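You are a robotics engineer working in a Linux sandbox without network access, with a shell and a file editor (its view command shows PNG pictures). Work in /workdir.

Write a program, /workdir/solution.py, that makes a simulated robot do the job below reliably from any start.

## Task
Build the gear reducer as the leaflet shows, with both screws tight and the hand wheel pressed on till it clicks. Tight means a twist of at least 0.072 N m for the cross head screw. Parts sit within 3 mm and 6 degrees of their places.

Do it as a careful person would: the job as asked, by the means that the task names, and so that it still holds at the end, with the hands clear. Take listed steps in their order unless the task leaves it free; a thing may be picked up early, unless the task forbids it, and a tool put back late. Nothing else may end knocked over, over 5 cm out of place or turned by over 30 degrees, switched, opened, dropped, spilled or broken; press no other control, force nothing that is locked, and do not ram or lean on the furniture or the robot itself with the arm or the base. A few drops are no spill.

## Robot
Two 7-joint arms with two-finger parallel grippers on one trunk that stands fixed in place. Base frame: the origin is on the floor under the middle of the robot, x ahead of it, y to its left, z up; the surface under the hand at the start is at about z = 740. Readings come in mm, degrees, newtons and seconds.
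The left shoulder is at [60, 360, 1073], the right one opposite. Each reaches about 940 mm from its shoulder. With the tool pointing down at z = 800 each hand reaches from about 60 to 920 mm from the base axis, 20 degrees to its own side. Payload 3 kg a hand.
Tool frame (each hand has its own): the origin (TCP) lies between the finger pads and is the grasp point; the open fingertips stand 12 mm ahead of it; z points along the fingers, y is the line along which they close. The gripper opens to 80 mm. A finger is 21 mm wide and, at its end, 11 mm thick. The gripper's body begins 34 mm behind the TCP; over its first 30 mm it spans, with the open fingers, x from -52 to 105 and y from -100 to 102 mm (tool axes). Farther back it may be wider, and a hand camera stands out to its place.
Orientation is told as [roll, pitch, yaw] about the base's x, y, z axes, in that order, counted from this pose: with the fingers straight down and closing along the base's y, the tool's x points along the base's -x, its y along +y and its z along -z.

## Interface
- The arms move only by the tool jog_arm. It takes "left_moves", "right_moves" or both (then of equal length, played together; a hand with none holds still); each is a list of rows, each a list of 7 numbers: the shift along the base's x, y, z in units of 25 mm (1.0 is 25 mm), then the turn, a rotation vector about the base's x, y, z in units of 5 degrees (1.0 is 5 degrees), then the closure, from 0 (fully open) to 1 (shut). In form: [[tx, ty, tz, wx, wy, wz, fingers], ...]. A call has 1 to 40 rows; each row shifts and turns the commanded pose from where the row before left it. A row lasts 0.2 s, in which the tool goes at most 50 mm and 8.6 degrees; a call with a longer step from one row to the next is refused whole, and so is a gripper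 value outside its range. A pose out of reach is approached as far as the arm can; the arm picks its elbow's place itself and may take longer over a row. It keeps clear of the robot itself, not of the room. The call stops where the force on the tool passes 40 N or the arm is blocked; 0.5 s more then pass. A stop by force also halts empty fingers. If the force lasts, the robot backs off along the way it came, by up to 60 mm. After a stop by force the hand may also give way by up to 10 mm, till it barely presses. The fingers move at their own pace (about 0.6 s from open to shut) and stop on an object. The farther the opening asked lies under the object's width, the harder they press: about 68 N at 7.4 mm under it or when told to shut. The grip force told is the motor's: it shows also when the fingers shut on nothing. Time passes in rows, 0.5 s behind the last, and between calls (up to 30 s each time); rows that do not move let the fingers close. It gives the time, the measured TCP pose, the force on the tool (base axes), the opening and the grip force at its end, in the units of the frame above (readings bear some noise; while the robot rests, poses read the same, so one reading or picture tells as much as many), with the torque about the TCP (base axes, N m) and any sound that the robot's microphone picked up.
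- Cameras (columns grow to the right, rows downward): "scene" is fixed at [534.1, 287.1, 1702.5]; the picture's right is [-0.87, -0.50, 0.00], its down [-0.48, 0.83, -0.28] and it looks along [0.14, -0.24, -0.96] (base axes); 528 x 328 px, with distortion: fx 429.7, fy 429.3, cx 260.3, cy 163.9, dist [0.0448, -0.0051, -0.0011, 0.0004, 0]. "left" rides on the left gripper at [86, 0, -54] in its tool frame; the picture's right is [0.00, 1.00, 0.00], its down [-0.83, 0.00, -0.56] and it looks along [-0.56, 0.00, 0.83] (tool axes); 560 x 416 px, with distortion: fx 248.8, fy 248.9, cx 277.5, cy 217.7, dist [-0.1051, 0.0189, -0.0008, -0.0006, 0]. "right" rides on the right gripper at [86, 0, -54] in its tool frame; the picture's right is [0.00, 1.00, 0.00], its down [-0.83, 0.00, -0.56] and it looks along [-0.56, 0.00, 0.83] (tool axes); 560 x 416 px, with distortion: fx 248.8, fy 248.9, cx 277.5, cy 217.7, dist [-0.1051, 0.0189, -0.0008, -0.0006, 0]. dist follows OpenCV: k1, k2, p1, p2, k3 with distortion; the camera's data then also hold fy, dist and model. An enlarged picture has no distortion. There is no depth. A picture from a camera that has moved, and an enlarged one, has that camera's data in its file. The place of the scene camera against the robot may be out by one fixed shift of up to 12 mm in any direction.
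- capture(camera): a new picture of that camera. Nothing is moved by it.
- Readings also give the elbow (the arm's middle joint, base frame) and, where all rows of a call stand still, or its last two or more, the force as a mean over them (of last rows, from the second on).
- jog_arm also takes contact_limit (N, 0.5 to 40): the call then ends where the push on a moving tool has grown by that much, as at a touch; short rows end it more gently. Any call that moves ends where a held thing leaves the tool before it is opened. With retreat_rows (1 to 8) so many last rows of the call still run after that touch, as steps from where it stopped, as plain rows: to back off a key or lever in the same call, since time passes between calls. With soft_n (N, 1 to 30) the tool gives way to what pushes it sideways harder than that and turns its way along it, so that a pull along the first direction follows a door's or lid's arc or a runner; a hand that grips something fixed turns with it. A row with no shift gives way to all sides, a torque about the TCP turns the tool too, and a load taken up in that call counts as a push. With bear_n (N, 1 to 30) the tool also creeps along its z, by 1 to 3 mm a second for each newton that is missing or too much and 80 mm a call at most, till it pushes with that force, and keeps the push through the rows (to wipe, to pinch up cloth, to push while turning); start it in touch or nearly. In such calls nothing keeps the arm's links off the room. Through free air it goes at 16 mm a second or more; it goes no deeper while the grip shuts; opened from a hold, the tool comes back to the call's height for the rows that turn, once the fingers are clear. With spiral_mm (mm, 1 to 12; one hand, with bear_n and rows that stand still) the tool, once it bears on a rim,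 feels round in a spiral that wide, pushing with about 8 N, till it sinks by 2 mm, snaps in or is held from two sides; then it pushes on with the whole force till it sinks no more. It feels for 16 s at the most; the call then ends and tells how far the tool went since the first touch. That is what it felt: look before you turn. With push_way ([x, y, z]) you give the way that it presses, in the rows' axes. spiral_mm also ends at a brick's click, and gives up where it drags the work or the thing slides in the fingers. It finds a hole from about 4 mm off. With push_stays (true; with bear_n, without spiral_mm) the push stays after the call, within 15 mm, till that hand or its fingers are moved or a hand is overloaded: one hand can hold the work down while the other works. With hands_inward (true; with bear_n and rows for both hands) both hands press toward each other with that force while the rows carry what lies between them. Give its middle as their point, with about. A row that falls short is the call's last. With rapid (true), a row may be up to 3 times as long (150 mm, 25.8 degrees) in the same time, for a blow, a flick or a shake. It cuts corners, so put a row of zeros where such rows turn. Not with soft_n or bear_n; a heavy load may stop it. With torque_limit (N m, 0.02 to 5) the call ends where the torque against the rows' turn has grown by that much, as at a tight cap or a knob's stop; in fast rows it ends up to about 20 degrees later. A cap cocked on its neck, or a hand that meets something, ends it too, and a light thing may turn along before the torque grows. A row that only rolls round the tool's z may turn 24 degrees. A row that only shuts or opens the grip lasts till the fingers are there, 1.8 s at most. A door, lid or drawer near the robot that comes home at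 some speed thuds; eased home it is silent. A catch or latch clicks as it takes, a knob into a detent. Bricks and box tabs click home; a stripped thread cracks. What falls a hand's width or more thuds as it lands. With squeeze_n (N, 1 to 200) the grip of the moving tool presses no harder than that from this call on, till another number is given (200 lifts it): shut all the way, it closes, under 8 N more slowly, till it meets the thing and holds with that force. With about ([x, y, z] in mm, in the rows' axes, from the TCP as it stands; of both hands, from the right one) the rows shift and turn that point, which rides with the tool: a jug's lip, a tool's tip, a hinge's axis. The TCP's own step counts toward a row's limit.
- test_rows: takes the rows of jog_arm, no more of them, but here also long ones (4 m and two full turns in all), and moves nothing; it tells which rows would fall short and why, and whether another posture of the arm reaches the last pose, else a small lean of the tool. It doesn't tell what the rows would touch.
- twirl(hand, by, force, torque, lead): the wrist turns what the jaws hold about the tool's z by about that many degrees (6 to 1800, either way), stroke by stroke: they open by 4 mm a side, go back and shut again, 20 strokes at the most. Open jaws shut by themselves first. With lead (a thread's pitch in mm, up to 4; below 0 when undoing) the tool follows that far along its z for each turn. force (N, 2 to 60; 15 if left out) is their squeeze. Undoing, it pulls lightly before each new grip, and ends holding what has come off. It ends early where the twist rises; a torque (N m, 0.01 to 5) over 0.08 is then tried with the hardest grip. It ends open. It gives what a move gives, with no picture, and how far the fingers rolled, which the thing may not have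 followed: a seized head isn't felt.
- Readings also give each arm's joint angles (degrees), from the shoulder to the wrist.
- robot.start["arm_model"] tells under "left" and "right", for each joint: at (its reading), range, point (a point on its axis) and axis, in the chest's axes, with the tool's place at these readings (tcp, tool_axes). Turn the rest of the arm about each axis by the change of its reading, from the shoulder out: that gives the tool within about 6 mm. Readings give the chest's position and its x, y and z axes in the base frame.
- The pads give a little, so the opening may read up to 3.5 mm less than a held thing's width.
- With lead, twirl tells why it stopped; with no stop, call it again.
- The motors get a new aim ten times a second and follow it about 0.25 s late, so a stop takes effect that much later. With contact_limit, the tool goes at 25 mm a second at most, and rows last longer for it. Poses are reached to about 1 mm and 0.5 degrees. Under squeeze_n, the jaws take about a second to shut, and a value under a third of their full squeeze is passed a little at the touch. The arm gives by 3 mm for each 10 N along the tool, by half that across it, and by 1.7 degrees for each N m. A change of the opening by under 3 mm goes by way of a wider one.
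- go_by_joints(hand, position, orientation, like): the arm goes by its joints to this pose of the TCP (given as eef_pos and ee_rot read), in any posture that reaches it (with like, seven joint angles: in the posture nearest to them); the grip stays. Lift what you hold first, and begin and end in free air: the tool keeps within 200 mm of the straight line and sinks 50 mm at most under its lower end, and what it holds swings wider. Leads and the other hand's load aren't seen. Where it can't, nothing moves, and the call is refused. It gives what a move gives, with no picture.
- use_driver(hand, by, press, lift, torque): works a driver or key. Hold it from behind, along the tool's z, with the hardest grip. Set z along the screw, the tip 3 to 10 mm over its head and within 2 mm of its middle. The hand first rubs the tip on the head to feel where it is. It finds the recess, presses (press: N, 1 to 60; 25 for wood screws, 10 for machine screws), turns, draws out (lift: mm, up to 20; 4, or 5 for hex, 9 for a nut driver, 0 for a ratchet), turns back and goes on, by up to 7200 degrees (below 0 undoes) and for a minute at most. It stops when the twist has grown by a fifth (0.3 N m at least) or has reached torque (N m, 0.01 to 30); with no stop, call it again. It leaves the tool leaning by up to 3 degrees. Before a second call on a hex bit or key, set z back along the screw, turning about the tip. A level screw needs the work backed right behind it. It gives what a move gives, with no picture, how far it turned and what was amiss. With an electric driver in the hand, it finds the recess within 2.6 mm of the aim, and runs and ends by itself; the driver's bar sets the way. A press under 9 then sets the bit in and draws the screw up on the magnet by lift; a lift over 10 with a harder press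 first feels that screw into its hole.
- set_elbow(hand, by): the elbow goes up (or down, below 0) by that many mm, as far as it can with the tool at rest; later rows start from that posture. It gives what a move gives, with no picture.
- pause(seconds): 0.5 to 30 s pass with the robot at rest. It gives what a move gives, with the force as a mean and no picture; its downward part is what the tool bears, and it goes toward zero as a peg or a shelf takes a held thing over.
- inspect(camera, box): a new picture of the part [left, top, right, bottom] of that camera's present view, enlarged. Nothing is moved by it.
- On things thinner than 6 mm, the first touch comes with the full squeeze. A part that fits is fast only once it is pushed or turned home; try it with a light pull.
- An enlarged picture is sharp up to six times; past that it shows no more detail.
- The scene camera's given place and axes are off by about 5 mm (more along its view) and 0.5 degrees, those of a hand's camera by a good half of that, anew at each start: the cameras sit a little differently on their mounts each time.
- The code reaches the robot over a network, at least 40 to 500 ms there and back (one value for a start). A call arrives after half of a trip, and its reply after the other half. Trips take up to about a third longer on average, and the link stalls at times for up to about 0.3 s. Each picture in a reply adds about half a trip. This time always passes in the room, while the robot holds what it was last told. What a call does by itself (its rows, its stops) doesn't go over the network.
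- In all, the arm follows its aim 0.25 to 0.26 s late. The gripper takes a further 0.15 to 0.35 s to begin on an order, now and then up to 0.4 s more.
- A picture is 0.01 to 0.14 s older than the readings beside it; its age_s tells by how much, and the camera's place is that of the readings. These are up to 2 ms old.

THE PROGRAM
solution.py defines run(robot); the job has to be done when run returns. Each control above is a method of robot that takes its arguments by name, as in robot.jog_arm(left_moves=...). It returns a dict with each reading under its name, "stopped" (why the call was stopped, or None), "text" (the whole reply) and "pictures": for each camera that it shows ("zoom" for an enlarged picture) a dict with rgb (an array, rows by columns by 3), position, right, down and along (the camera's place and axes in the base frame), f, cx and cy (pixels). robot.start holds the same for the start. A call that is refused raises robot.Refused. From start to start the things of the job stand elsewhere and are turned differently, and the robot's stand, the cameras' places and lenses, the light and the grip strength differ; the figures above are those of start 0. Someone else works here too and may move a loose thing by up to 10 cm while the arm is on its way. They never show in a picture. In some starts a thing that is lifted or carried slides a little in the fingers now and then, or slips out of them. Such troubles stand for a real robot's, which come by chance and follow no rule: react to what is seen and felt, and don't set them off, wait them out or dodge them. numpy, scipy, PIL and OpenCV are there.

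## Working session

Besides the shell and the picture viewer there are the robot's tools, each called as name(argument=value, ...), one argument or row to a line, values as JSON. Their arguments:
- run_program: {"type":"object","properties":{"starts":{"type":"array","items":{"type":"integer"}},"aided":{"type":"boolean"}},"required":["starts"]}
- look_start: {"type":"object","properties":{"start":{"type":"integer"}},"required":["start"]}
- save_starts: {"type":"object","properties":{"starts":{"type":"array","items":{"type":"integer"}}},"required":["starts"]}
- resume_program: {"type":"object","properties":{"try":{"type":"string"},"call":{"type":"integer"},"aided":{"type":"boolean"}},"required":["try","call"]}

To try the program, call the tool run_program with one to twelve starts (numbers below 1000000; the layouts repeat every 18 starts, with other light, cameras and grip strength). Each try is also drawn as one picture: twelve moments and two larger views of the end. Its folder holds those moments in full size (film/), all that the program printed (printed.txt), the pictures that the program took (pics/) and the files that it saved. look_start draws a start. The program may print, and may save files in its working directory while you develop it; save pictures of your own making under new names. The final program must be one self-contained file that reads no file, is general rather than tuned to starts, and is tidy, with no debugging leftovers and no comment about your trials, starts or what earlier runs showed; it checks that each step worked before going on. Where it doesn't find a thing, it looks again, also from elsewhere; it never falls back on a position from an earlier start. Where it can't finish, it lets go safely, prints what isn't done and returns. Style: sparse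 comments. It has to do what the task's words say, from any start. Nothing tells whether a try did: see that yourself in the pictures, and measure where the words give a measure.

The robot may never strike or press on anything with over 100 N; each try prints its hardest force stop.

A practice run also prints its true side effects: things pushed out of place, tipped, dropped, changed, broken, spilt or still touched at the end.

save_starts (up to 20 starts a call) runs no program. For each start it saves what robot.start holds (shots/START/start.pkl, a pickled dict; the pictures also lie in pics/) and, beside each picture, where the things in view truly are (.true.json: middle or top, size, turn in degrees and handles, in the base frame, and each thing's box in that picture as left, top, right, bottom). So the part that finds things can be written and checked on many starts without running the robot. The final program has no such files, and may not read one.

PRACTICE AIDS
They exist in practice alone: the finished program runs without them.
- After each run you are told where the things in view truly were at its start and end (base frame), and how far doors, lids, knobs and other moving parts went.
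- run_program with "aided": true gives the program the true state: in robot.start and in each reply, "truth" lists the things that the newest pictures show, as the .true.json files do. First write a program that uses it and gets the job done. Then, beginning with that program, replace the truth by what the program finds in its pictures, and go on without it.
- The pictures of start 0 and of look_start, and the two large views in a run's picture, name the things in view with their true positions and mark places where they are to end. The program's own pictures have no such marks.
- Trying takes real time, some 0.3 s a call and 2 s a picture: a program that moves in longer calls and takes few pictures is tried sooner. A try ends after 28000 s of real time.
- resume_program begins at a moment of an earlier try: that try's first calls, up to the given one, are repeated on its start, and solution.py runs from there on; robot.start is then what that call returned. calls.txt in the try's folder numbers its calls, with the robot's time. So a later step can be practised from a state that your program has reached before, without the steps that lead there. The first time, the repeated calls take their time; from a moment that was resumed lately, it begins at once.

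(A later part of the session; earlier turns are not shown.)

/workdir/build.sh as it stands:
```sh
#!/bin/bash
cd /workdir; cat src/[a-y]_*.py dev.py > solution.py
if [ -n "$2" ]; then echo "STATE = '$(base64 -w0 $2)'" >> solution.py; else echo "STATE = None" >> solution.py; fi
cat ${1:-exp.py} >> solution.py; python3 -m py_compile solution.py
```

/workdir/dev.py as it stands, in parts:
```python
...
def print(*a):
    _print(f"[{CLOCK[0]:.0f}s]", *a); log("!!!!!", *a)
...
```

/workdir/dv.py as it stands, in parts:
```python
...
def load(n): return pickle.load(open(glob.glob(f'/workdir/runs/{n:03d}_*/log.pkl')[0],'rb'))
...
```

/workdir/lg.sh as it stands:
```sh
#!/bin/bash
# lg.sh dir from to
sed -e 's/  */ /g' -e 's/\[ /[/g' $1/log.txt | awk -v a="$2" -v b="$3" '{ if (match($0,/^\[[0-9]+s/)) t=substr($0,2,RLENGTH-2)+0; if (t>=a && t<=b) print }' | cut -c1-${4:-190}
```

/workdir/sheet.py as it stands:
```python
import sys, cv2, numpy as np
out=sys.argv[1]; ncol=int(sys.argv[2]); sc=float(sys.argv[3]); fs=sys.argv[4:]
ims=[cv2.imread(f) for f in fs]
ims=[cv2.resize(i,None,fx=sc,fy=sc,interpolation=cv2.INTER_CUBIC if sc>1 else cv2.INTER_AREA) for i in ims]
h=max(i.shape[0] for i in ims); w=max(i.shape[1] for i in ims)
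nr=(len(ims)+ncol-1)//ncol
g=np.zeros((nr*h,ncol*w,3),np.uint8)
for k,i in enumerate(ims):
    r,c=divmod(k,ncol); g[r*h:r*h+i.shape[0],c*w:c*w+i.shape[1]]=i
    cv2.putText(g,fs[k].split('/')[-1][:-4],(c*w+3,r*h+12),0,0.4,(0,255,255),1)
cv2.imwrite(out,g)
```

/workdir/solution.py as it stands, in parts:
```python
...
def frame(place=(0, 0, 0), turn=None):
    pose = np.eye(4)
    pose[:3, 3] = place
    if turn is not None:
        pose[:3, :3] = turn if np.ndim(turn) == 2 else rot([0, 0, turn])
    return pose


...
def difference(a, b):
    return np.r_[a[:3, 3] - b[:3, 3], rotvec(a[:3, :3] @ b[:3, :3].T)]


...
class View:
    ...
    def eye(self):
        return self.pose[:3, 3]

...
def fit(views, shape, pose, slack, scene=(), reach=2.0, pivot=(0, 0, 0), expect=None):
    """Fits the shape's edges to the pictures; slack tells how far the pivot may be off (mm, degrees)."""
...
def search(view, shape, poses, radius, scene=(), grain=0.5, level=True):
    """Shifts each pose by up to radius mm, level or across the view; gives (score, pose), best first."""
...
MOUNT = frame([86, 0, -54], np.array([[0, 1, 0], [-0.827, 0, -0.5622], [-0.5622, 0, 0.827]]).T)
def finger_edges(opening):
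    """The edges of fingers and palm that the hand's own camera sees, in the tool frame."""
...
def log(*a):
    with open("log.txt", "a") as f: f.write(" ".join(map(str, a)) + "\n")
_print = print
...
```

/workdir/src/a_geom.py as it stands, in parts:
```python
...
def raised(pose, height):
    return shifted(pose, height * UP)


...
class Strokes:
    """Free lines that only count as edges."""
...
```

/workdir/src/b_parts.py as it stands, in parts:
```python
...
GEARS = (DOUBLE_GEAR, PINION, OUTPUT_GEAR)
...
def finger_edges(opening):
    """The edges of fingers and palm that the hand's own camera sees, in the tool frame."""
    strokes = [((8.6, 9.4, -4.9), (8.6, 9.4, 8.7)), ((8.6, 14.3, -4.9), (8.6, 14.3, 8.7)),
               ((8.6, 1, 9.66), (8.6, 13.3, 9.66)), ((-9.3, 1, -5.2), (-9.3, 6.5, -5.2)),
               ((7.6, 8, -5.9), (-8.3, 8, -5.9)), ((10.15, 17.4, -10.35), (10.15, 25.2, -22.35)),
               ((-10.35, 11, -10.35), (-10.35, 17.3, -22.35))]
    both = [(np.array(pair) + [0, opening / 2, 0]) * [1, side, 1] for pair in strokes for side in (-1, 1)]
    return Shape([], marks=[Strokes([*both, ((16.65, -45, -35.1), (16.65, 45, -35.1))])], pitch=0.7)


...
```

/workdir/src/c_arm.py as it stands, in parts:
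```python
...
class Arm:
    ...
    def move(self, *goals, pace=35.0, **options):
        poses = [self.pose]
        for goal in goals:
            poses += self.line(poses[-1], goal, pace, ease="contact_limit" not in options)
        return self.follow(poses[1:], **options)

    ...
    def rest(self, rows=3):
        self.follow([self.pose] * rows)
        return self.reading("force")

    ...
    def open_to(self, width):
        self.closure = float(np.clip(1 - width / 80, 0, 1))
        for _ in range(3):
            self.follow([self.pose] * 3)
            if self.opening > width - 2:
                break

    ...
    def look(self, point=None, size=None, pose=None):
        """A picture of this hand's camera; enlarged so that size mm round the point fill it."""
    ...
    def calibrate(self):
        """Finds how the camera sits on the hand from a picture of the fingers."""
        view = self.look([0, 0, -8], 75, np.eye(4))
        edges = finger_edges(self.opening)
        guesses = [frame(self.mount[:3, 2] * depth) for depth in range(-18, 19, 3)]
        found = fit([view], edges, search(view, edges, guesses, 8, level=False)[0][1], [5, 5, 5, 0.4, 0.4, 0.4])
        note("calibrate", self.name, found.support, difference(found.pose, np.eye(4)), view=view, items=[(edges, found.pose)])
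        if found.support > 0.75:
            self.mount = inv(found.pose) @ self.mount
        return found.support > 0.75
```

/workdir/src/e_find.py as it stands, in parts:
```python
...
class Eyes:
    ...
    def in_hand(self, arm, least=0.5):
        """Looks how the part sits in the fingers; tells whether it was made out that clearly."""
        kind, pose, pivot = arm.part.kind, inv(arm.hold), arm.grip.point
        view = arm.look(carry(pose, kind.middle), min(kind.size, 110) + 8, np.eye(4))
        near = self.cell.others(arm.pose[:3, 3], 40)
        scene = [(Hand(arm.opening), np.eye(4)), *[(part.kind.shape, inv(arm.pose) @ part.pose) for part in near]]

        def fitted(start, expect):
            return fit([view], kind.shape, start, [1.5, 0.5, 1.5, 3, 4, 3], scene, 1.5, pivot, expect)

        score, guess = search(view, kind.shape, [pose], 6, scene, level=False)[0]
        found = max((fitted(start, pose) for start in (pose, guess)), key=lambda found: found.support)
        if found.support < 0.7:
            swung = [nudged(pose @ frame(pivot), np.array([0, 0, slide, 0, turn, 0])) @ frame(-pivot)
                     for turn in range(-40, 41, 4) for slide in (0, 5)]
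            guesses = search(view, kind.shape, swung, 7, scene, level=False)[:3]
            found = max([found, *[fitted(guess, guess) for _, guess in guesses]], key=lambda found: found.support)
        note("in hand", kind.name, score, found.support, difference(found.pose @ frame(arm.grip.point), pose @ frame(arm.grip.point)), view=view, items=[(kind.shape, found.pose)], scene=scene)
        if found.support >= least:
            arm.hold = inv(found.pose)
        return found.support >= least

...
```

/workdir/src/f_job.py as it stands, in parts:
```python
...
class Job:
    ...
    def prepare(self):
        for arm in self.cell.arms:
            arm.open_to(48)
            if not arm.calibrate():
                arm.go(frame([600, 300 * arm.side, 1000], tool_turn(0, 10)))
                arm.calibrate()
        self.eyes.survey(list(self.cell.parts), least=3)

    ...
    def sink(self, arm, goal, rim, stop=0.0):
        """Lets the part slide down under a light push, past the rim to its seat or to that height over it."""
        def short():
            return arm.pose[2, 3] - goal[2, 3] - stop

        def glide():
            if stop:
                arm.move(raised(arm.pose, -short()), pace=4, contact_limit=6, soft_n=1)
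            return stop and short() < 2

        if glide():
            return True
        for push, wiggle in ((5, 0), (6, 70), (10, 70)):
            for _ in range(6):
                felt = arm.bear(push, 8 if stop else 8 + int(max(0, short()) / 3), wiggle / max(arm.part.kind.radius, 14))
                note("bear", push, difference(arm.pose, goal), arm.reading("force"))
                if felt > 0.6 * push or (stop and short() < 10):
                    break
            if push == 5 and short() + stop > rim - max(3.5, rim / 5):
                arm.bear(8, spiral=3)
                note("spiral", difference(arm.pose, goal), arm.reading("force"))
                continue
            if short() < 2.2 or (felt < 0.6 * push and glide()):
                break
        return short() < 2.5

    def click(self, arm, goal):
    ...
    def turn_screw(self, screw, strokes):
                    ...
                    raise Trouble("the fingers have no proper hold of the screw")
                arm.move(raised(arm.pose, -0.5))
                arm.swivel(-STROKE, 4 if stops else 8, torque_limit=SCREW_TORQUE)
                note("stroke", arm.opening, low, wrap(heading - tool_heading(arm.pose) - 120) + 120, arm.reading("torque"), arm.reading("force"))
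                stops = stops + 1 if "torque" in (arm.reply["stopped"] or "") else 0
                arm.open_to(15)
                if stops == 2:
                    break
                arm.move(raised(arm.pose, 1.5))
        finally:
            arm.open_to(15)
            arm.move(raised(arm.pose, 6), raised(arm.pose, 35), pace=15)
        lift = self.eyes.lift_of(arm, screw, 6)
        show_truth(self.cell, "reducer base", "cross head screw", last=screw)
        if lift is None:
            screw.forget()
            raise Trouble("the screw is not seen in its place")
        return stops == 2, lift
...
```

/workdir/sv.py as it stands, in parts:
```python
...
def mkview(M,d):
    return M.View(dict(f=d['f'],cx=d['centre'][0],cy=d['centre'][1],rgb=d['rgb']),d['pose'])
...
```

View /workdir/pics/a.png

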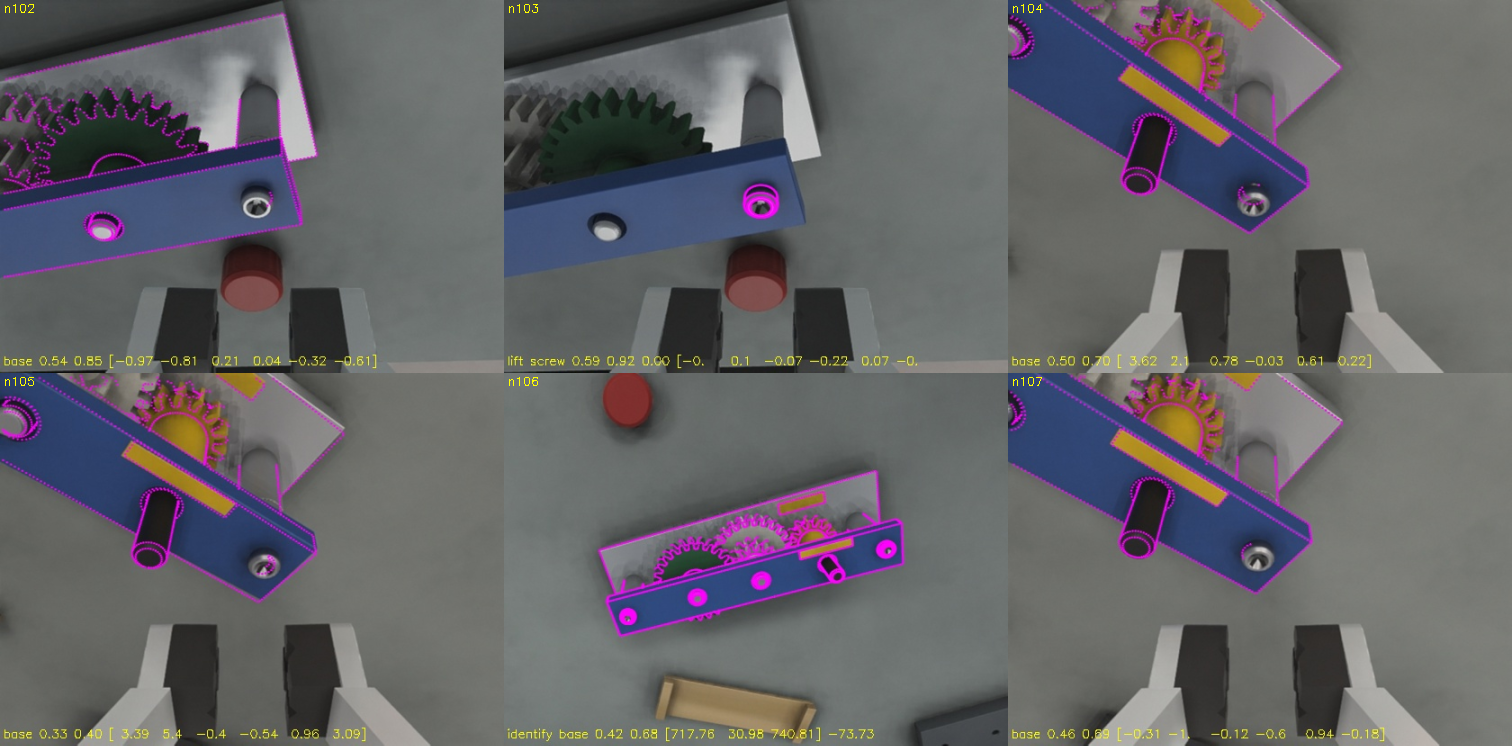

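```bash
cd /workdir && ./lg.sh runs/030_start0 100 185 200; echo ......; ./lg.sh runs/030_start9 0 6 200; ./lg.sh runs/030_start9 415 720 200
```

```text
[111s #40] ===== making room for the hand wheel
[111s #40] ===== fitting the bush
[120s #43] n019 locate bush 0.64 0.91 [0.83 1.45 0.36 0. 0.1 0.11]
[122s #44] pick bush left 10.13 -19.78 [2.71 7.53 0. ] 28.83 [0. -0. 10.5] 13.00 0.00
[127s #47] gripped 17.90 [1.1 -0.4 1.5] 0.46
[133s #50] n020 in hand bush 0.48 0.94 [1. 0.03 0.87 0.68 0.41 0.1 ]
[133s #51] n021 base 0.59 0.77 [-0.39 0.09 -0.24 -0.55 -0.34 -0.16]
[139s #53] bear 5 [-0.79 0.96 2.52 -0.26 -0.3 0.25] [0.7 -0.8 3.5]
[141s #54] bear 6 [-0.79 1.16 2.42 -0.21 0.01 -0.24] [-1.5 0.7 6.8]
[144s #55] bear 10 [-0.99 1.16 2.52 0.19 -0.08 -0.29] [-1.1 0.8 11.2]
[145s #56] landed [-1.71 -0.58 2.52 0.08 0.22 -0.29]
!!!!! Trying again: the bush did not go home.
[152s #59] n022 in hand bush 0.52 0.95 [-0.03 -0.03 0.03 0.03 0.26 0.01]
[152s #60] n023 base 0.57 0.85 [-1.36 -0.63 1.82 -0.24 0.08 -0.26]
[158s #62] bear 5 [1.56 1.49 -0.4 -0.2 -0.22 0.05] [1.6 0.2 3.2]
[160s #64] n024 in hand bush 0.55 0.93 [0.15 0.01 -0.11 -0.12 0.2 -0.01]
[160s #64] landed [-0.99 2.1 -0.18 0.15 -0.28 0.07]
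[164s #67] n025 base 0.67 0.83 [1.56 0.69 -0.1 -0.63 0.02 0.47]
[164s #67] n026 lift bush 0.71 0.76 0.00 [-0.1 0.2 0.53 -0.25 -0.41 0.16]
 truth reducer base [663.0, 53.0, 769.0] foot/top [740.0, 799.0] yaw -67.0 tilt 0
 truth flanged bush [645.0, 96.0, 754.0] foot/top [745.0, 762.0] yaw -180.0 tilt 0
[164s #67] ===== fitting the bush
[168s #69] n027 locate bush 0.65 0.90 [0.31 1.01 0.45 0.1 0.04 0.83]
[170s #70] pick bush left 2.71 -88.84 [0. -0. 0.] 149.92 [0. 0. 9.] 13.00 0.00
[175s #73] gripped 18.10 [0.4 0. -0.2] -0.14
[181s #76] n028 in hand bush 0.53 0.91 [0.4 0.06 -0.45 -0.01 0.05 0. ]
[181s #77] n029 base 0.71 0.78 [-0.34 0.95 0.34 0.28 -0.55 0.04]
......
[0s #0] ===== finding the parts
[2s #2] n000 calibrate left 0.62 [-2.99 2.06 -0.64 0.31 -0.39 -0.31]
[4s #4] n001 calibrate left 0.80 [-3.01 2.1 -0.61 0.55 -0.95 -0.16]
[446s #181] n066 locate double gear 0.42 0.81 [0.45 0.64 1.29 0.5 1.54 -175.32]
[457s #182] pick double gear left 6.87 -86.72 [0. -0. 0.] 193.46 [0. 0. 7.5] 30.50 0.00
[463s #185] gripped 17.00 [0.7 0. 0.3] 0.00
[469s #188] n067 in hand double gear 0.34 0.81 [-0.99 -0.05 0.32 -0.06 1.33 -0.3 ]
[469s #189] n068 base 0.53 0.76 [0.3 0.94 -0.93 0.8 0.03 -0.4 ]
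[485s #191] bear 5 [-0.08 -1.19 1.52 -0.09 -0.04 0.38] [-0.1 0.7 3.5]
[486s #193] n069 in hand double gear 0.28 0.77 [0.05 -0.07 -0.07 -0.23 -0.22 -0.16]
[486s #193] landed [1.16 0.44 1.59 0.4 -0.27 0.55]
[492s #196] n070 base 0.49 0.69 [0.59 -0.47 1.6 0.92 -0.24 0.32]
[492s #196] n071 lift double gear 0.40 0.82 0.00 [-0.24 0.14 -0.16 -0.13 -0.24 -0.1 ]
 truth reducer base [637.0, 49.0, 769.0] foot/top [740.0, 799.0] yaw -126.0 tilt 0
 truth double gear [641.0, 54.0, 779.0] foot/top [762.0, 797.0] yaw -126.0 tilt 0
[492s #196] ===== fitting the pinion
[515s #199] n072 locate pinion 0.50 0.83 [0.83 0.24 1.63 -0.48 0.03 0.09]
[524s #200] pick pinion right 7.49 73.50 [0. -0. 0.] 27.83 [0. 0. 9.] 29.50 0.00
[529s #203] gripped 17.40 [0.4 -0.5 0.9] 0.20
[535s #206] n073 in hand pinion 0.42 0.86 [-0.94 0.05 0.79 0.05 -0.06 -0.09]
[535s #207] n074 base 0.48 0.66 [-1.73 0.61 -1.2 0.22 0.35 -0.37]
[535s #208] n075 gauge double gear 0.50 0.79 [-0.12 0.22 -0.18 0.23 0.15 0.17] -125.91
[556s #212] bear 5 [0.42 -0.31 0.46 0.11 -0.13 -12.41] [0.4 -0.2 5.4]
[557s #214] n076 in hand pinion 0.39 0.79 [-0.03 -0. 0.08 -0.05 -0.03 -0.06]
[557s #214] landed [0.09 0.71 0.48 -0. -0.01 -12.45]
[562s #217] n077 base 0.45 0.62 [0.89 -1.18 0.37 -0.37 -0.09 0.13]
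[562s #217] n078 lift pinion 0.43 0.78 0.00 [-0.28 0.08 0.05 -0.13 -0.14 -0.91]
 truth reducer base [637.0, 49.0, 769.0] foot/top [740.0, 799.0] yaw -126.0 tilt 0
 truth pinion gear [664.0, 86.0, 779.0] foot/top [762.0, 797.0] yaw -129.0 tilt 0
[562s #217] ===== fitting the output gear
[575s #219] n079 locate output gear 0.47 0.88 [-0.37 -0.89 0.39 0.03 0.12 124.56]
[586s #220] pick output gear right 5.28 59.09 [0. -0. 0.] 212.90 [0. 0. 7.] 17.00 0.00
[591s #223] gripped 17.00 [0.7 0.5 0.1] -0.40
[596s #226] n080 in hand output gear 0.22 0.51 [-0.68 -0.71 4.59 -0.92 39.56 -3.26]
[596s #227] n081 base 0.41 0.62 [0.01 0.52 -1.38 0.24 0. 0.49]
[596s #228] n082 gauge double gear 0.26 0.72 [-0.11 0.99 0.51 0.02 -0.07 0.87] -124.41
 <jog_arm #230> stopped in row 6 (right hand): the force on the tool changed by as much as was asked; the commanded pose now lies on the row's line, as far along as the tool got
 at [616.7, 15.7, 824.7] [0.2, -39.2, 81.0] F [0.5, -0.5, 1.6] T [-0.03, 0.0, 0.0] 16.6
[625s #231] bear 5 [1.09 0.53 25.17 -0.29 -0.11 0.01] [-0.3 0.5 4.2]
[628s #232] bear 6 [1.19 0.13 24.97 -0.3 -0.19 -0.35] [-1. -1. 6.6]
[630s #233] bear 10 [-0.41 -1.67 23.37 0.27 -0.43 -0.18] [-1.2 -0.6 12. ]
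[634s #234] bear 5 [-0.71 -2.07 25.17 0.09 -0.25 -0.15] [0. -0.8 4.9]
[638s #235] bear 6 [-0.51 -2.57 25.07 -0. -0.23 -0.15] [-0.9 -2.2 4.8]
[642s #236] bear 10 [-1.91 -5.27 22.37 0.28 -0.36 -0.21] [-0.3 -1.8 9.9]
[644s #237] landed [3.85 2.13 23.38 0.05 0.06 -0.22]
!!!!! Trying again: the output gear did not go home.
[648s #240] n083 in hand output gear 0.24 0.73 [0.58 0.68 -4.96 -1.79 -40.51 -3.22]
[648s #241] n084 base 0.35 0.73 [0.75 -0.37 2.48 -0.35 -0.24 -0.27]
[648s #242] n085 gauge double gear 0.37 0.83 [-0.11 0.39 0.05 -0.07 0.08 -0.06] -124.75
[681s #246] bear 5 [-0.33 -1.76 -0.63 -0.05 -0. -5.62] [-1.6 0.7 3.4]
[683s #248] n086 in hand output gear 0.33 0.83 [-0.36 0.06 0.57 0.36 0.87 -0.15]
[683s #248] landed [1.51 0.67 -1.2 0.68 -0.73 -5.47]
[689s #251] n087 base 0.42 0.62 [-0.6 -0.88 -0.03 0. -0.16 0.08]
[689s #251] n088 lift output gear 0.38 0.82 0.00 [0.3 -0.39 -0.85 -0.06 0.12 -0.26]
 truth reducer base [637.0, 49.0, 769.0] foot/top [740.0, 799.0] yaw -126.0 tilt 0
 truth output gear [617.0, 21.0, 786.0] foot/top [775.0, 797.0] yaw -72.0 tilt 0
[689s #251] ===== fitting the bridge
[711s #254] n089 locate bridge 0.58 0.89 [0.94 0.6 0.42 1.01 0.38 0.04]
[713s #255] pick bridge left 10.90 -67.27 [-6.36 -2.71 0. ] 13.50 [0. 0. 7.5] 4.00 1.08
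[719s #258] gripped 25.20 [0.3 -0.2 -0.2] 0.18
```

```bash
cd /workdir && ./lg.sh runs/030_start9 0 12 200;  ./lg.sh runs/030_start9 375 446 200; grep -h "in hand" runs/030_start9/log.txt | cut -c1-140; python3 sheet.py pics/a.png 3 0.9 runs/030_start9/n00[0-3].jpg runs/030_start9/n06[3-5].jpg runs/030_start9/n080.jpg runs/030_start9/n083.jpg
```

```text
[0s #0] ===== finding the parts
[2s #2] n000 calibrate left 0.62 [-2.99 2.06 -0.64 0.31 -0.39 -0.31]
[4s #4] n001 calibrate left 0.80 [-3.01 2.1 -0.61 0.55 -0.95 -0.16]
[7s #6] n002 calibrate right 0.93 [-1.37 0.8 0.61 0.05 -0.21 -0.11]
[377s #164] n061 base 0.50 0.75 [1.18 1.18 -0.46 0.31 -0.24 0.12]
[377s #164] n062 lift spacer 0.58 0.79 0.00 [-0. -0.07 -1.07 -0.05 -0.02 -0.01]
 truth reducer base [637.0, 49.0, 769.0] foot/top [740.0, 799.0] yaw -126.0 tilt 0
 truth gear spacer [616.0, 21.0, 768.0] foot/top [762.0, 775.0] yaw -67.0 tilt 0
[377s #164] ===== fitting the double gear
[393s #167] n063 locate double gear 0.49 0.81 [4.17 0.95 0.01 0.63 0.88 -0.24]
[402s #168] pick double gear left 6.83 -36.79 [0. -0. 0.] 216.74 [0. 0. 7.5] 30.50 0.00
[408s #171] gripped 17.20 [-0.2 0.4 0.1] -0.36
[414s #174] n064 in hand double gear 0.13 0.48 [-2.15 -0.45 0.82 -0.33 -0.18 -3.21]
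[414s #175] n065 in hand double gear 0.14 0.43 [-2.8 -0.49 1.22 0.27 -0.72 -1.96]
[414s #175] set down 4.39 [660. 296. 740.] 0.00
!!!!! Trying again: the double gear does not sit in the fingers as it should.
[446s #181] n066 locate double gear 0.42 0.81 [0.45 0.64 1.29 0.5 1.54 -175.32]
[111s #46] n019 in hand bush 0.52 0.90 [-0.78 -0.03 -0.3   0.1   1.57 -0.01]
[126s #53] n021 in hand bush 0.52 0.92 [-0.16  0.07  0.09 -0.2   1.4   0.04]
[152s #65] n025 in hand bush 0.55 0.91 [ 2.25 -0.03 -1.9   0.42  1.8  -0.06]
[161s #70] n027 in hand bush 0.56 0.93 [-0.25 -0.    0.18 -0.08  0.17  0.02]
[189s #82] n031 in hand bush 0.52 0.90 [ 0.49  0.02 -0.96 -0.07  1.61  0.  ]
[198s #87] n033 in hand bush 0.52 0.94 [ 0.25 -0.02 -0.17 -0.01  0.25  0.  ]
[225s #99] n037 in hand input shaft 0.46 0.73 [-1.12  0.03  0.3   0.27  1.4   1.46]
[238s #105] n039 in hand input shaft 0.45 0.75 [-0.4   0.02  0.61 -0.24 -1.41 -0.57]
[267s #118] n044 in hand short shaft 0.41 0.85 [-0.97  0.03 -0.04  0.53  1.06 -0.14]
[278s #123] n046 in hand short shaft 0.41 0.87 [-0.03  0.02 -0.12 -0.22 -0.64 -0.15]
[309s #136] n051 in hand short shaft 0.37 0.73 [ 0.81  0.01 -0.16  0.35  1.27  0.77]
[320s #141] n053 in hand short shaft 0.33 0.85 [-0.13  0.03 -0.11 -0.25 -0.99 -0.86]
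[354s #155] n058 in hand spacer 0.45 0.89 [-1.72  0.05 -0.5  -0.01 -0.48 -0.01]
[372s #161] n060 in hand spacer 0.21 0.79 [ 0.83  0.01 -0.51 -0.22  0.93 -0.  ]
[414s #174] n064 in hand double gear 0.13 0.48 [-2.15 -0.45  0.82 -0.33 -0.18 -3.21]
[414s #175] n065 in hand double gear 0.14 0.43 [-2.8  -0.49  1.22  0.27 -0.72 -1.96]
[469s #188] n067 in hand double gear 0.34 0.81 [-0.99 -0.05  0.32 -0.06  1.33 -0.3 ]
[486s #193] n069 in hand double gear 0.28 0.77 [ 0.05 -0.07 -0.07 -0.23 -0.22 -0.16]
[535s #206] n073 in hand pinion 0.42 0.86 [-0.94  0.05  0.79  0.05 -0.06 -0.09]
[557s #214] n076 in hand pinion 0.39 0.79 [-0.03 -0.    0.08 -0.05 -0.03 -0.06]
[596s #226] n080 in hand output gear 0.22 0.51 [-0.68 -0.71  4.59 -0.92 39.56 -3.26]
[648s #240] n083 in hand output gear 0.24 0.73 [  0.58   0.68  -4.96  -1.79 -40.51  -3.22]
[683s #248] n086 in hand output gear 0.33 0.83 [-0.36  0.06  0.57  0.36  0.87 -0.15]
[726s #261] n090 in hand bridge 0.59 0.92 [-0.61 -0.05  0.07  0.2   0.06 -0.14]
[751s #268] n092 in hand bridge 0.61 0.90 [0.09 0.   0.   0.08 0.11 0.03]
[785s #280] n096 in hand screw 0.47 0.92 [-1.42  0.03 -0.2  -0.64  0.38  0.  ]
[806s #285] n098 in hand screw 0.42 0.91 [ 0.26  0.02 -0.34 -0.41  0.79  0.  ]
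[840s #297] n102 in hand screw 0.44 0.95 [-0.29  0.05 -0.23 -0.18  0.5  -0.  ]
[851s #302] n104 in hand screw 0.35 0.90 [-0.21 -0.03 -0.62  0.09  1.17 -0.  ]
[1316s #467] n117 in hand hand wheel 0.52 0.90 [-0.56  0.03 -0.02  0.13 -0.18 -0.  ]
```

View /workdir/pics/a.png

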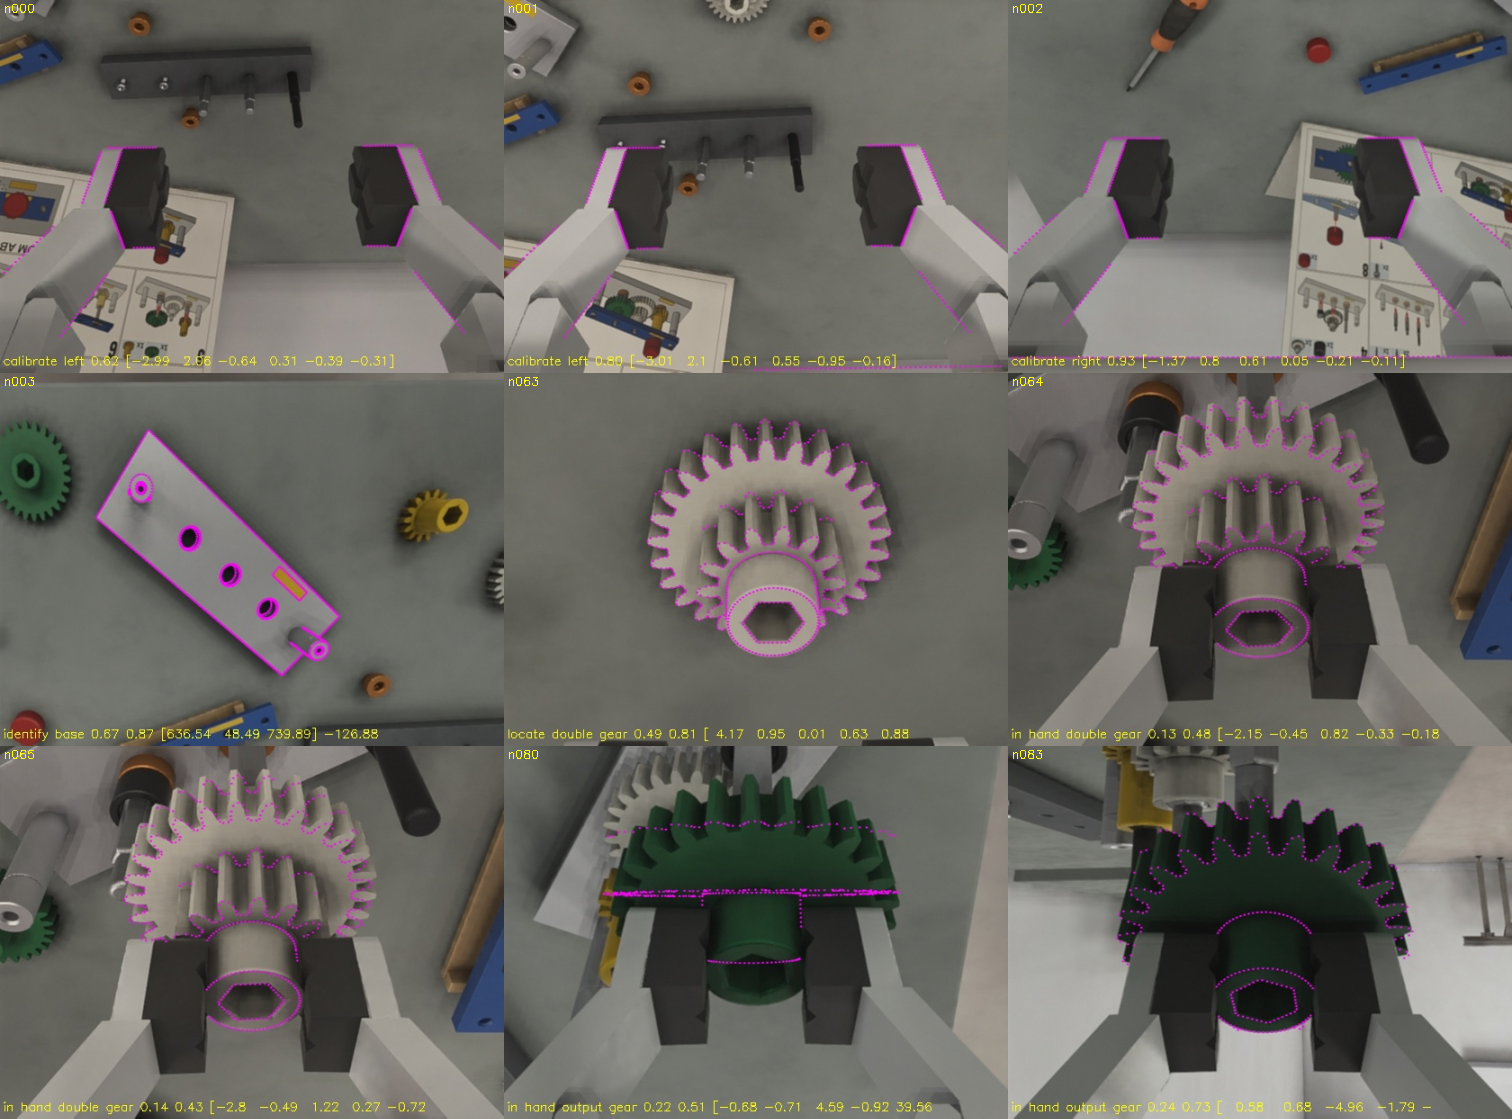

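```bash
cd /workdir && cat > t26.py <<'EOF'
from sv import *
import solution as M
from solution import *
import re
def edges2(opening):
    e=finger_edges(opening); e.marks[0].pairs=e.marks[0].pairs[:-1]; return e
ims=[]
for f in sorted(glob.glob('runs/03*/notes.pkl')):
    N=pickle.load(open(f,'rb'))
    for n in N[:4]:
        if not n['txt'].startswith('calibrate'): continue
        v=mkview(M,n); out=[]
        for E,sl in ((finger_edges(48),0.4),(edges2(48),0.4),(edges2(48),0.15)):
            g=[frame(MOUNT[:3,2]*d) for d in range(-18,19,3)]
            r=fit([v],E,search(v,E,g,8,level=False)[0][1],[5,5,5,sl,sl,sl])
            out.append(f'{r.support:.2f} {difference(r.pose,np.eye(4))}')
        M._print(f[5:17],n['txt'][10:20],' | '.join(out))
for f in sorted(glob.glob('runs/03*/log.txt')):
    arm=None; acc={'left':[],'right':[]}; first=False
    for l in open(f):
        m=re.search(r'pick .* (left|right) ',l)
        if m: arm=m[1]; first=True
        m=re.search(r'in hand .*\[(.*)\]',l)
        if m and first:
            first=False; a=np.array(m[1].split(),float)
            if abs(a[4])<5: acc[arm].append(a)
    M._print(f,{k:np.median(v,0) for k,v in acc.items()})
EOF
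python3 t26.py
```

```text
030_start0/n left 0.86  0.85 [-1.78  0.03  4.73 -0.08  0.16 -0.08] | 0.85 [-1.79  0.03  4.74 -0.07  0.09 -0.06] | 0.85 [-1.79  0.04  4.74 -0.02  0.03 -0.01]
030_start0/n right 0.92 0.92 [-2.94 -0.26  1.89  0.05 -0.21 -0.09] | 0.92 [-2.92 -0.25  1.87  0.09 -0.01 -0.04] | 0.92 [-2.92 -0.25  1.88  0.08 -0.   -0.05]
030_start1/n left 0.93  0.93 [-4.55  1.48  6.5   0.    0.05 -0.21] | 0.90 [-4.55  1.48  6.5   0.01  0.04 -0.2 ] | 0.90 [-4.55  1.5   6.5   0.07  0.02 -0.09]
030_start1/n right 0.96 0.96 [-3.11 -2.    0.27 -0.19 -0.21  0.03] | 0.94 [-3.07 -1.98  0.23 -0.12  0.11  0.11] | 0.94 [-3.08 -1.99  0.23 -0.12  0.06  0.08]
030_start7/n left 0.91  0.91 [ 2.76 -3.03 -3.36 -0.02 -0.11 -0.13] | 0.91 [ 2.76 -3.03 -3.36 -0.02 -0.11 -0.13] | 0.91 [ 2.75 -3.02 -3.35  0.02 -0.03 -0.05]
030_start7/n right 0.92 0.96 [-2.16 -1.77 -0.28  0.1  -0.17  0.02] | 0.94 [-2.15 -1.76 -0.29  0.15  0.07  0.08] | 0.94 [-2.15 -1.77 -0.29  0.09  0.02 -0.01]
030_start9/n left 0.62  0.94 [-2.66  2.07 -0.88  0.42  0.27 -0.27] | 0.94 [-2.66  2.07 -0.88  0.42  0.27 -0.27] | 0.92 [-2.66  2.07 -0.88  0.38  0.08 -0.25]
030_start9/n left 0.80  0.70 [-2.68  2.08 -0.86  0.47 -0.31 -0.2 ] | 0.90 [-2.68  2.07 -0.88  0.44  0.3  -0.26] | 0.90 [-2.69  2.07 -0.88  0.41  0.12 -0.24]
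030_start9/n right 0.93 0.94 [-1.49  0.79  0.68  0.04 -0.13 -0.14] | 0.91 [-1.47  0.8   0.66  0.1   0.03 -0.07] | 0.91 [-1.47  0.8   0.66  0.09  0.01 -0.06]
runs/030_start0/log.txt {'left': array([-0.07,  0.04,  0.01,  0.05, -0.07, -0.01]), 'right': array([-0.52,  0.04,  0.04,  0.11, -0.29,  0.  ])}
runs/030_start1/log.txt {'left': array([0.4 , 0.06, 0.19, 0.02, 0.29, 0.  ]), 'right': array([ 0.2 ,  0.01, -0.04,  0.01,  0.01, -0.01])}
runs/030_start7/log.txt {'left': array([ 0.09,  0.  ,  0.03,  0.15, -0.02, -0.01]), 'right': array([ 0.18,  0.05, -0.39, -0.11,  0.05,  0.  ])}
runs/030_start9/log.txt {'left': array([-0.78,  0.01, -0.16,  0.1 ,  1.27, -0.01]), 'right': array([-0.94,  0.05, -0.02,  0.05, -0.18, -0.01])}
```

```bash
cd /workdir && python3 - <<'EOF'
def sub(p,a,b):
    s=open(p).read(); assert s.count(a)==1,(p,a,s.count(a)); open(p,'w').write(s.replace(a,b))
sub('src/c_arm.py','"""The edges of fingers and palm that','"""The edges of the fingers that') if False else 0
sub('src/b_parts.py','"""The edges of fingers and palm that the hand\'s own camera sees','"""The edges of the fingers that the hand\'s own camera sees')
sub('src/b_parts.py','Strokes([*both, ((16.65, -45, -35.1), (16.65, 45, -35.1))])','Strokes(both)')
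sub('src/c_arm.py','''        view = self.look([0, 0, -8], 75, np.eye(4))
        edges = finger_edges(self.opening)
''','''        self.open_to(48)
        self.rest(6)
        view, edges = self.look([0, 0, -8], 75, np.eye(4)), finger_edges(48)
''')
sub('src/c_arm.py','[5, 5, 5, 0.4, 0.4, 0.4])','[5, 5, 5, 0.2, 0.2, 0.2])')
sub('src/f_job.py','''            arm.open_to(48)
''','')
sub('src/e_find.py','''        score, guess = search(view, kind.shape, [pose], 6, scene, level=False)[0]
''','''        turned = [pose @ frame(turn=turn) for turn in (range(-6, 7, 2) if kind in GEARS else [0])]
        score, guess = search(view, kind.shape, turned, 6, scene, level=False)[0]
''')
sub('src/e_find.py','''            guesses = search(view, kind.shape, swung, 7, scene, level=False)[:3]
            found = max([found, *[fitted(guess, guess) for _, guess in guesses]], key=lambda found: found.support)
''','''            fits = [fitted(guess, guess) for _, guess in search(view, kind.shape, swung, 7, scene, level=False)[:3]]
            found = max([found, *fits], key=lambda other: other.support + 0.1 * (other is found))
''')
sub('src/f_job.py','''        return short() < 2.5
''','''        return short() < 3.2
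''')
sub('src/f_job.py','''                arm.move(raised(arm.pose, 1.5))
''','''                arm.move(raised(arm.pose, 5))
''')
EOF
cat > exp3.py <<'EOF'
_run0 = _run
def _run(robot):
    seed = int(abs(robot.start["right_eef_pos"][0] * 1000 + robot.start["left_eef_pos"][1] * 37)) % 100003
    rng = np.random.default_rng(seed + SALT)
    for i in rng.choice(14, NDROPS, replace=False, p=np.array([1, .7, .7, 1, 1, 1, 1, 1, 1, 1, 1, 1, 1, 1]) / 13.4):
        DROPS[int(i)] = int(rng.integers(4, 40))
    print("drops", DROPS)
    _run0(robot)
SALT, NDROPS = 0, 5
EOF
./build.sh exp3.py; sed -n 1,400p runs/030_start7/log.txt | grep -E "gauge|truth (input|short)" | cut -c1-170
```

```text
      truth input shaft [737.0, 74.0, 789.0] foot/top [750.0, 828.0] yaw -99.0 tilt 1
[239s #111] n043 gauge input shaft 0.58 0.77 [-1.15 -0.84 -1.21  1.23 -0.11 -0.07] -98.35
      truth short shaft [724.0, 36.0, 780.0] foot/top [750.0, 810.0] yaw -110.0 tilt 1
[276s #129] n050 gauge short shaft 0.55 0.74 [-0.87 -0.13 -1.92  0.42 -0.15 -0.58] -49.76
      truth short shaft [711.0, -2.0, 780.0] foot/top [750.0, 810.0] yaw -110.0 tilt 1
[315s #148] n057 gauge short shaft 0.54 0.73 [-0.63 -0.49 -0.21  0.63  0.18 -1.01] -49.96
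[452s #197] n073 gauge double gear 0.43 0.86 [-0.78 -0.18  0.18 -0.    0.13 -0.04] -109.45
[518s #218] n080 gauge double gear 0.44 0.93 [-0.62  0.24  0.16 -0.38  0.15 -0.16] -109.38
```

run_program(
  starts=[2,3,4,5],
  aided=true,
)

```text
start 2: the program ran to its end; ended at 111 s after 49 calls; force stops 0; side effects: none; picture: runs/031_start2/film.png
truly, at the start (base frame, mm): reducer base middle [653.0, 52.0, 769.0], turned -69.0 degrees; flanged bush middle [867.0, 102.0, 748.0], turned -91.0 degrees; input shaft middle [781.0, 325.0, 783.0], turned -89.0 degrees; flanged bush middle [855.0, 218.0, 748.0], turned -123.0 degrees; short shaft middle [782.0, 282.0, 774.0], turned -89.0 degrees; flanged bush middle [602.0, 365.0, 748.0], turned -69.0 degrees; short shaft middle [782.0, 239.0, 774.0], turned -89.0 degrees; pinion gear middle [662.0, 241.0, 757.0], turned -84.0 degrees; double gear middle [612.0, 305.0, 757.0], turned -88.0 degrees; gear spacer middle [656.0, -151.0, 747.0], turned -77.0 degrees; output gear middle [589.0, -187.0, 751.0], turned -95.0 degrees; bearing bridge middle [848.0, -44.0, 758.0], turned -93.0 degrees; hand wheel middle [708.0, -164.0, 749.0], turned -55.0 degrees
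truly, at the end (base frame, mm): reducer base middle [653.0, 52.0, 769.0], turned -69.0 degrees; flanged bush middle [867.0, 102.0, 748.0], turned -91.0 degrees; input shaft middle [781.0, 325.0, 783.0], turned -89.0 degrees; flanged bush middle [855.0, 218.0, 748.0], turned -123.0 degrees; short shaft middle [782.0, 282.0, 774.0], turned -89.0 degrees; flanged bush middle [602.0, 365.0, 748.0], turned -69.0 degrees; short shaft middle [782.0, 239.0, 774.0], turned -89.0 degrees; pinion gear middle [662.0, 241.0, 757.0], turned -84.0 degrees; double gear middle [612.0, 305.0, 757.0], turned -88.0 degrees; gear spacer middle [656.0, -151.0, 747.0], turned -77.0 degrees; output gear middle [589.0, -187.0, 751.0], turned -95.0 degrees; bearing bridge middle [702.0, -341.0, 744.0], turned -74.0 degrees; cross head screw middle [782.0, 196.0, 757.0], turned -89.0 degrees; cross head screw middle [783.0, 153.0, 757.0], turned -89.0 degrees; hand wheel middle [708.0, -164.0, 749.0], turned -55.0 degrees
[0s] drops {10: 19, 9: 4, 3: 12, 0: 17, 11: 13}
[90s] SLIP bridge [720.6, -428.9, 848.5]
[90s] Trying again: the bridge slipped out of the fingers.
[102s] Trying again: the left hand did not get where it was sent.
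[103s] Trying again: the left hand did not get where it was sent.
[104s] Trying again: the left hand did not get where it was sent.
[105s] Trying again: the left hand did not get where it was sent.
[106s] Stopped, since the left hand did not get where it was sent. Not done: making room for the bridge, making room for the hand wheel, fitting the bush, fitting the bush, fitting the bush, fitting the input shaft, fitting the short shaft, fitting the short shaft, fitting the spacer, fitting the double gear, fitting the pinion, fitting the output gear, fitting the bridge, fitting the screw, fitting the screw, starting the first screw, tightening the second screw, tightening the first screw, pressing on the hand wheel.

start 3: the program ran to its end; ended at 81 s after 43 calls; force stops 0; side effects: none; picture: runs/031_start3/film.png
truly, at the start (base frame, mm): reducer base middle [697.0, 61.0, 769.0], turned -88.0 degrees; flanged bush middle [744.0, 208.0, 748.0], turned -100.0 degrees; input shaft middle [822.0, 394.0, 783.0], turned -94.0 degrees; flanged bush middle [727.0, 254.0, 748.0], turned -101.0 degrees; short shaft middle [819.0, 351.0, 774.0], turned -94.0 degrees; flanged bush middle [731.0, 341.0, 748.0], turned -54.0 degrees; short shaft middle [816.0, 308.0, 774.0], turned -94.0 degrees; pinion gear middle [597.0, 223.0, 757.0], turned -115.0 degrees; double gear middle [646.0, 295.0, 757.0], turned -100.0 degrees; gear spacer middle [761.0, -152.0, 747.0], turned -106.0 degrees; output gear middle [593.0, -151.0, 751.0], turned -112.0 degrees; bearing bridge middle [819.0, 42.0, 758.0], turned -85.0 degrees; cross head screw middle [813.0, 265.0, 757.0], turned -94.0 degrees; cross head screw middle [809.0, 222.0, 757.0], turned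 -94.0 degrees; hand wheel middle [681.0, -194.0, 749.0], turned -76.0 degrees; cross screwdriver middle [672.0, -347.0, 755.0], turned -23.0 degrees
truly, at the end (base frame, mm): reducer base middle [697.0, 61.0, 769.0], turned -88.0 degrees; flanged bush middle [716.0, 217.0, 748.0], turned 139.0 degrees; input shaft middle [822.0, 394.0, 783.0], turned -94.0 degrees; flanged bush middle [727.0, 254.0, 748.0], turned -101.0 degrees; short shaft middle [819.0, 351.0, 774.0], turned -94.0 degrees; flanged bush middle [731.0, 341.0, 748.0], turned -54.0 degrees; short shaft middle [816.0, 308.0, 774.0], turned -94.0 degrees; pinion gear middle [597.0, 223.0, 757.0], turned -115.0 degrees; double gear middle [646.0, 295.0, 757.0], turned -100.0 degrees; gear spacer middle [761.0, -152.0, 747.0], turned -106.0 degrees; output gear middle [593.0, -151.0, 751.0], turned -112.0 degrees; bearing bridge middle [819.0, 42.0, 758.0], turned -85.0 degrees; cross head screw middle [813.0, 265.0, 757.0], turned -94.0 degrees; cross head screw middle [809.0, 222.0, 757.0], turned -94.0 degrees; hand wheel middle [681.0, -194.0, 749.0], turned -76.0 degrees; cross screwdriver middle [672.0, -347.0, 755.0], turned -23.0 degrees
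[0s] drops {0: 15, 4: 12, 11: 28, 7: 37, 8: 15}
[63s] SLIP bush [720.9, 154.7, 851.3]
[63s] Trying again: the bush slipped out of the fingers.
[73s] Trying again: the right hand did not get where it was sent.
[74s] Trying again: the right hand did not get where it was sent.
[74s] Trying again: the right hand did not get where it was sent.
[75s] Trying again: the right hand did not get where it was sent.
[76s] Stopped, since the right hand did not get where it was sent. Not done: fitting the bush, fitting the bush, fitting the bush, fitting the input shaft, fitting the short shaft, fitting the short shaft, fitting the spacer, fitting the double gear, fitting the pinion, fitting the output gear, fitting the bridge, fitting the screw, fitting the screw, starting the first screw, tightening the second screw, tightening the first screw, pressing on the hand wheel.

start 4: the program ran to its end; ended at 270 s after 139 calls; force stops 0; side effects: none; picture: runs/031_start4/film.png
truly, at the start (base frame, mm): reducer base middle [706.0, 31.0, 769.0], turned -87.0 degrees; flanged bush middle [702.0, 178.0, 748.0], turned -97.0 degrees; input shaft middle [798.0, 402.0, 783.0], turned -80.0 degrees; flanged bush middle [701.0, 269.0, 748.0], turned -64.0 degrees; short shaft middle [806.0, 359.0, 774.0], turned -80.0 degrees; flanged bush middle [732.0, 332.0, 748.0], turned -88.0 degrees; short shaft middle [813.0, 317.0, 774.0], turned -80.0 degrees; pinion gear middle [564.0, 116.0, 757.0], turned -88.0 degrees; double gear middle [579.0, 207.0, 757.0], turned -97.0 degrees; gear spacer middle [759.0, -101.0, 747.0], turned -118.0 degrees; output gear middle [587.0, -153.0, 751.0], turned -90.0 degrees; bearing bridge middle [808.0, 67.0, 758.0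], turned -95.0 degrees; cross head screw middle [821.0, 275.0, 757.0], turned -80.0 degrees; cross head screw middle [828.0, 232.0, 757.0], turned -80.0 degrees; hand wheel middle [832.0, -105.0, 749.0], turned -95.0 degrees; cross screwdriver middle [698.0, -334.0, 755.0], turned -27.0 degrees
truly, at the end (base frame, mm): reducer base middle [706.0, 31.0, 769.0], turned -87.0 degrees; flanged bush middle [703.0, 78.0, 754.0], turned -177.0 degrees; input shaft middle [704.0, 78.0, 789.0], turned -97.0 degrees; flanged bush middle [705.0, 37.0, 754.0], turned -89.0 degrees; short shaft middle [705.0, 37.0, 780.0], turned -88.0 degrees; flanged bush middle [708.0, -3.0, 754.0], turned -177.0 degrees; short shaft middle [789.0, 242.0, 770.0], turned -79.0 degrees; pinion gear middle [564.0, 116.0, 757.0], turned -88.0 degrees; double gear middle [579.0, 207.0, 757.0], turned -97.0 degrees; gear spacer middle [759.0, -101.0, 747.0], turned -118.0 degrees; output gear middle [587.0, -153.0, 751.0], turned -90.0 degrees; bearing bridge middle [808.0, 67.0, 758.0], turned -95.0 degrees; cross head screw middle [820.0, 274.0, 757.0], turned -79.0 degrees; cross head screw middle [828.0, 232.0, 757.0], turned -79.0 degrees; hand wheel middle [832.0, -105.0, 749.0], turned -95.0 degrees; cross screwdriver middle [698.0, -334.0, 755.0], turned -27.0 degrees
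[0s] drops {0: 39, 9: 6, 10: 8, 6: 6, 5: 11}
[252s] SLIP short shaft [790.1, 245.6, 886.2]
[252s] Trying again: the short shaft slipped out of the fingers.
[262s] Trying again: the right hand did not get where it was sent.
[262s] Trying again: the right hand did not get where it was sent.
[263s] Trying again: the right hand did not get where it was sent.
[264s] Trying again: the right hand did not get where it was sent.
[265s] Stopped, since the right hand did not get where it was sent. Not done: fitting the short shaft, fitting the spacer, fitting the double gear, fitting the pinion, fitting the output gear, fitting the bridge, fitting the screw, fitting the screw, starting the first screw, tightening the second screw, tightening the first screw, pressing on the hand wheel.

start 5: the program ran to its end; ended at 1298 s after 409 calls; force stops 0; side effects: none; picture: runs/031_start5/film.png
truly, at the start (base frame, mm): reducer base middle [658.0, 81.0, 769.0], turned -61.0 degrees; flanged bush middle [686.0, 245.0, 748.0], turned -112.0 degrees; input shaft middle [845.0, 404.0, 783.0], turned -94.0 degrees; flanged bush middle [758.0, 241.0, 748.0], turned -75.0 degrees; short shaft middle [842.0, 361.0, 774.0], turned -94.0 degrees; flanged bush middle [721.0, 341.0, 748.0], turned -80.0 degrees; short shaft middle [839.0, 318.0, 774.0], turned -94.0 degrees; pinion gear middle [580.0, 215.0, 757.0], turned -67.0 degrees; double gear middle [628.0, 315.0, 757.0], turned -78.0 degrees; gear spacer middle [679.0, -83.0, 747.0], turned -99.0 degrees; output gear middle [669.0, -207.0, 751.0], turned -89.0 degrees; bearing bridge middle [805.0, 81.0, 758.0], turned -98.0 degrees; cross head screw middle [836.0, 275.0, 757.0], turned -94.0 degrees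; cross head screw middle [833.0, 232.0, 757.0], turned -94.0 degrees; hand wheel middle [733.0, -139.0, 749.0], turned -127.0 degrees; cross screwdriver middle [683.0, -337.0, 755.0], turned -29.0 degrees
truly, at the end (base frame, mm): reducer base middle [658.0, 81.0, 769.0], turned -61.0 degrees; flanged bush middle [635.0, 122.0, 754.0], turned -122.0 degrees; input shaft middle [635.0, 122.0, 789.0], turned -121.0 degrees; flanged bush middle [655.0, 87.0, 754.0], turned -94.0 degrees; short shaft middle [655.0, 87.0, 780.0], turned -121.0 degrees; flanged bush middle [675.0, 51.0, 754.0], turned -131.0 degrees; short shaft middle [675.0, 51.0, 780.0], turned -70.0 degrees; pinion gear middle [580.0, 215.0, 757.0], turned -67.0 degrees; double gear middle [628.0, 315.0, 757.0], turned -78.0 degrees; gear spacer middle [674.0, 51.0, 768.0], turned -37.0 degrees; output gear middle [669.0, -207.0, 751.0], turned -89.0 degrees; bearing bridge middle [805.0, 81.0, 758.0], turned -98.0 degrees; cross head screw middle [835.0, 276.0, 757.0], turned -94.0 degrees; cross head screw middle [833.0, 233.0, 757.0], turned -94.0 degrees; hand wheel middle [733.0, -139.0, 749.0], turned -127.0 degrees; cross screwdriver middle [683.0, -337.0, 755.0], turned -29.0 degrees
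[0s] drops {10: 39, 5: 36, 8: 33, 6: 18, 13: 26}
[250s] SLIP spacer [675.9, 51.4, 854.4]
[250s] Trying again: the spacer slipped out of the fingers.
[559s] Trying again: the spacer is nowhere to be seen.
[922s] Trying again: the spacer is nowhere to be seen.
[1278s] Trying again: the spacer is not where it was.
[1290s] Trying again: the right hand did not get where it was sent.
[1291s] Trying again: the right hand did not get where it was sent.
[1292s] Trying again: the right hand did not get where it was sent.
[1292s] Trying again: the right hand did not get where it was sent.
[1293s] Stopped, since the right hand did not get where it was sent. Not done: fitting the spacer, fitting the double gear, fitting the pinion, fitting the output gear, fitting the bridge, fitting the screw, fitting the screw, starting the first screw, tightening the second screw, tightening the first screw, pressing on the hand wheel.
```

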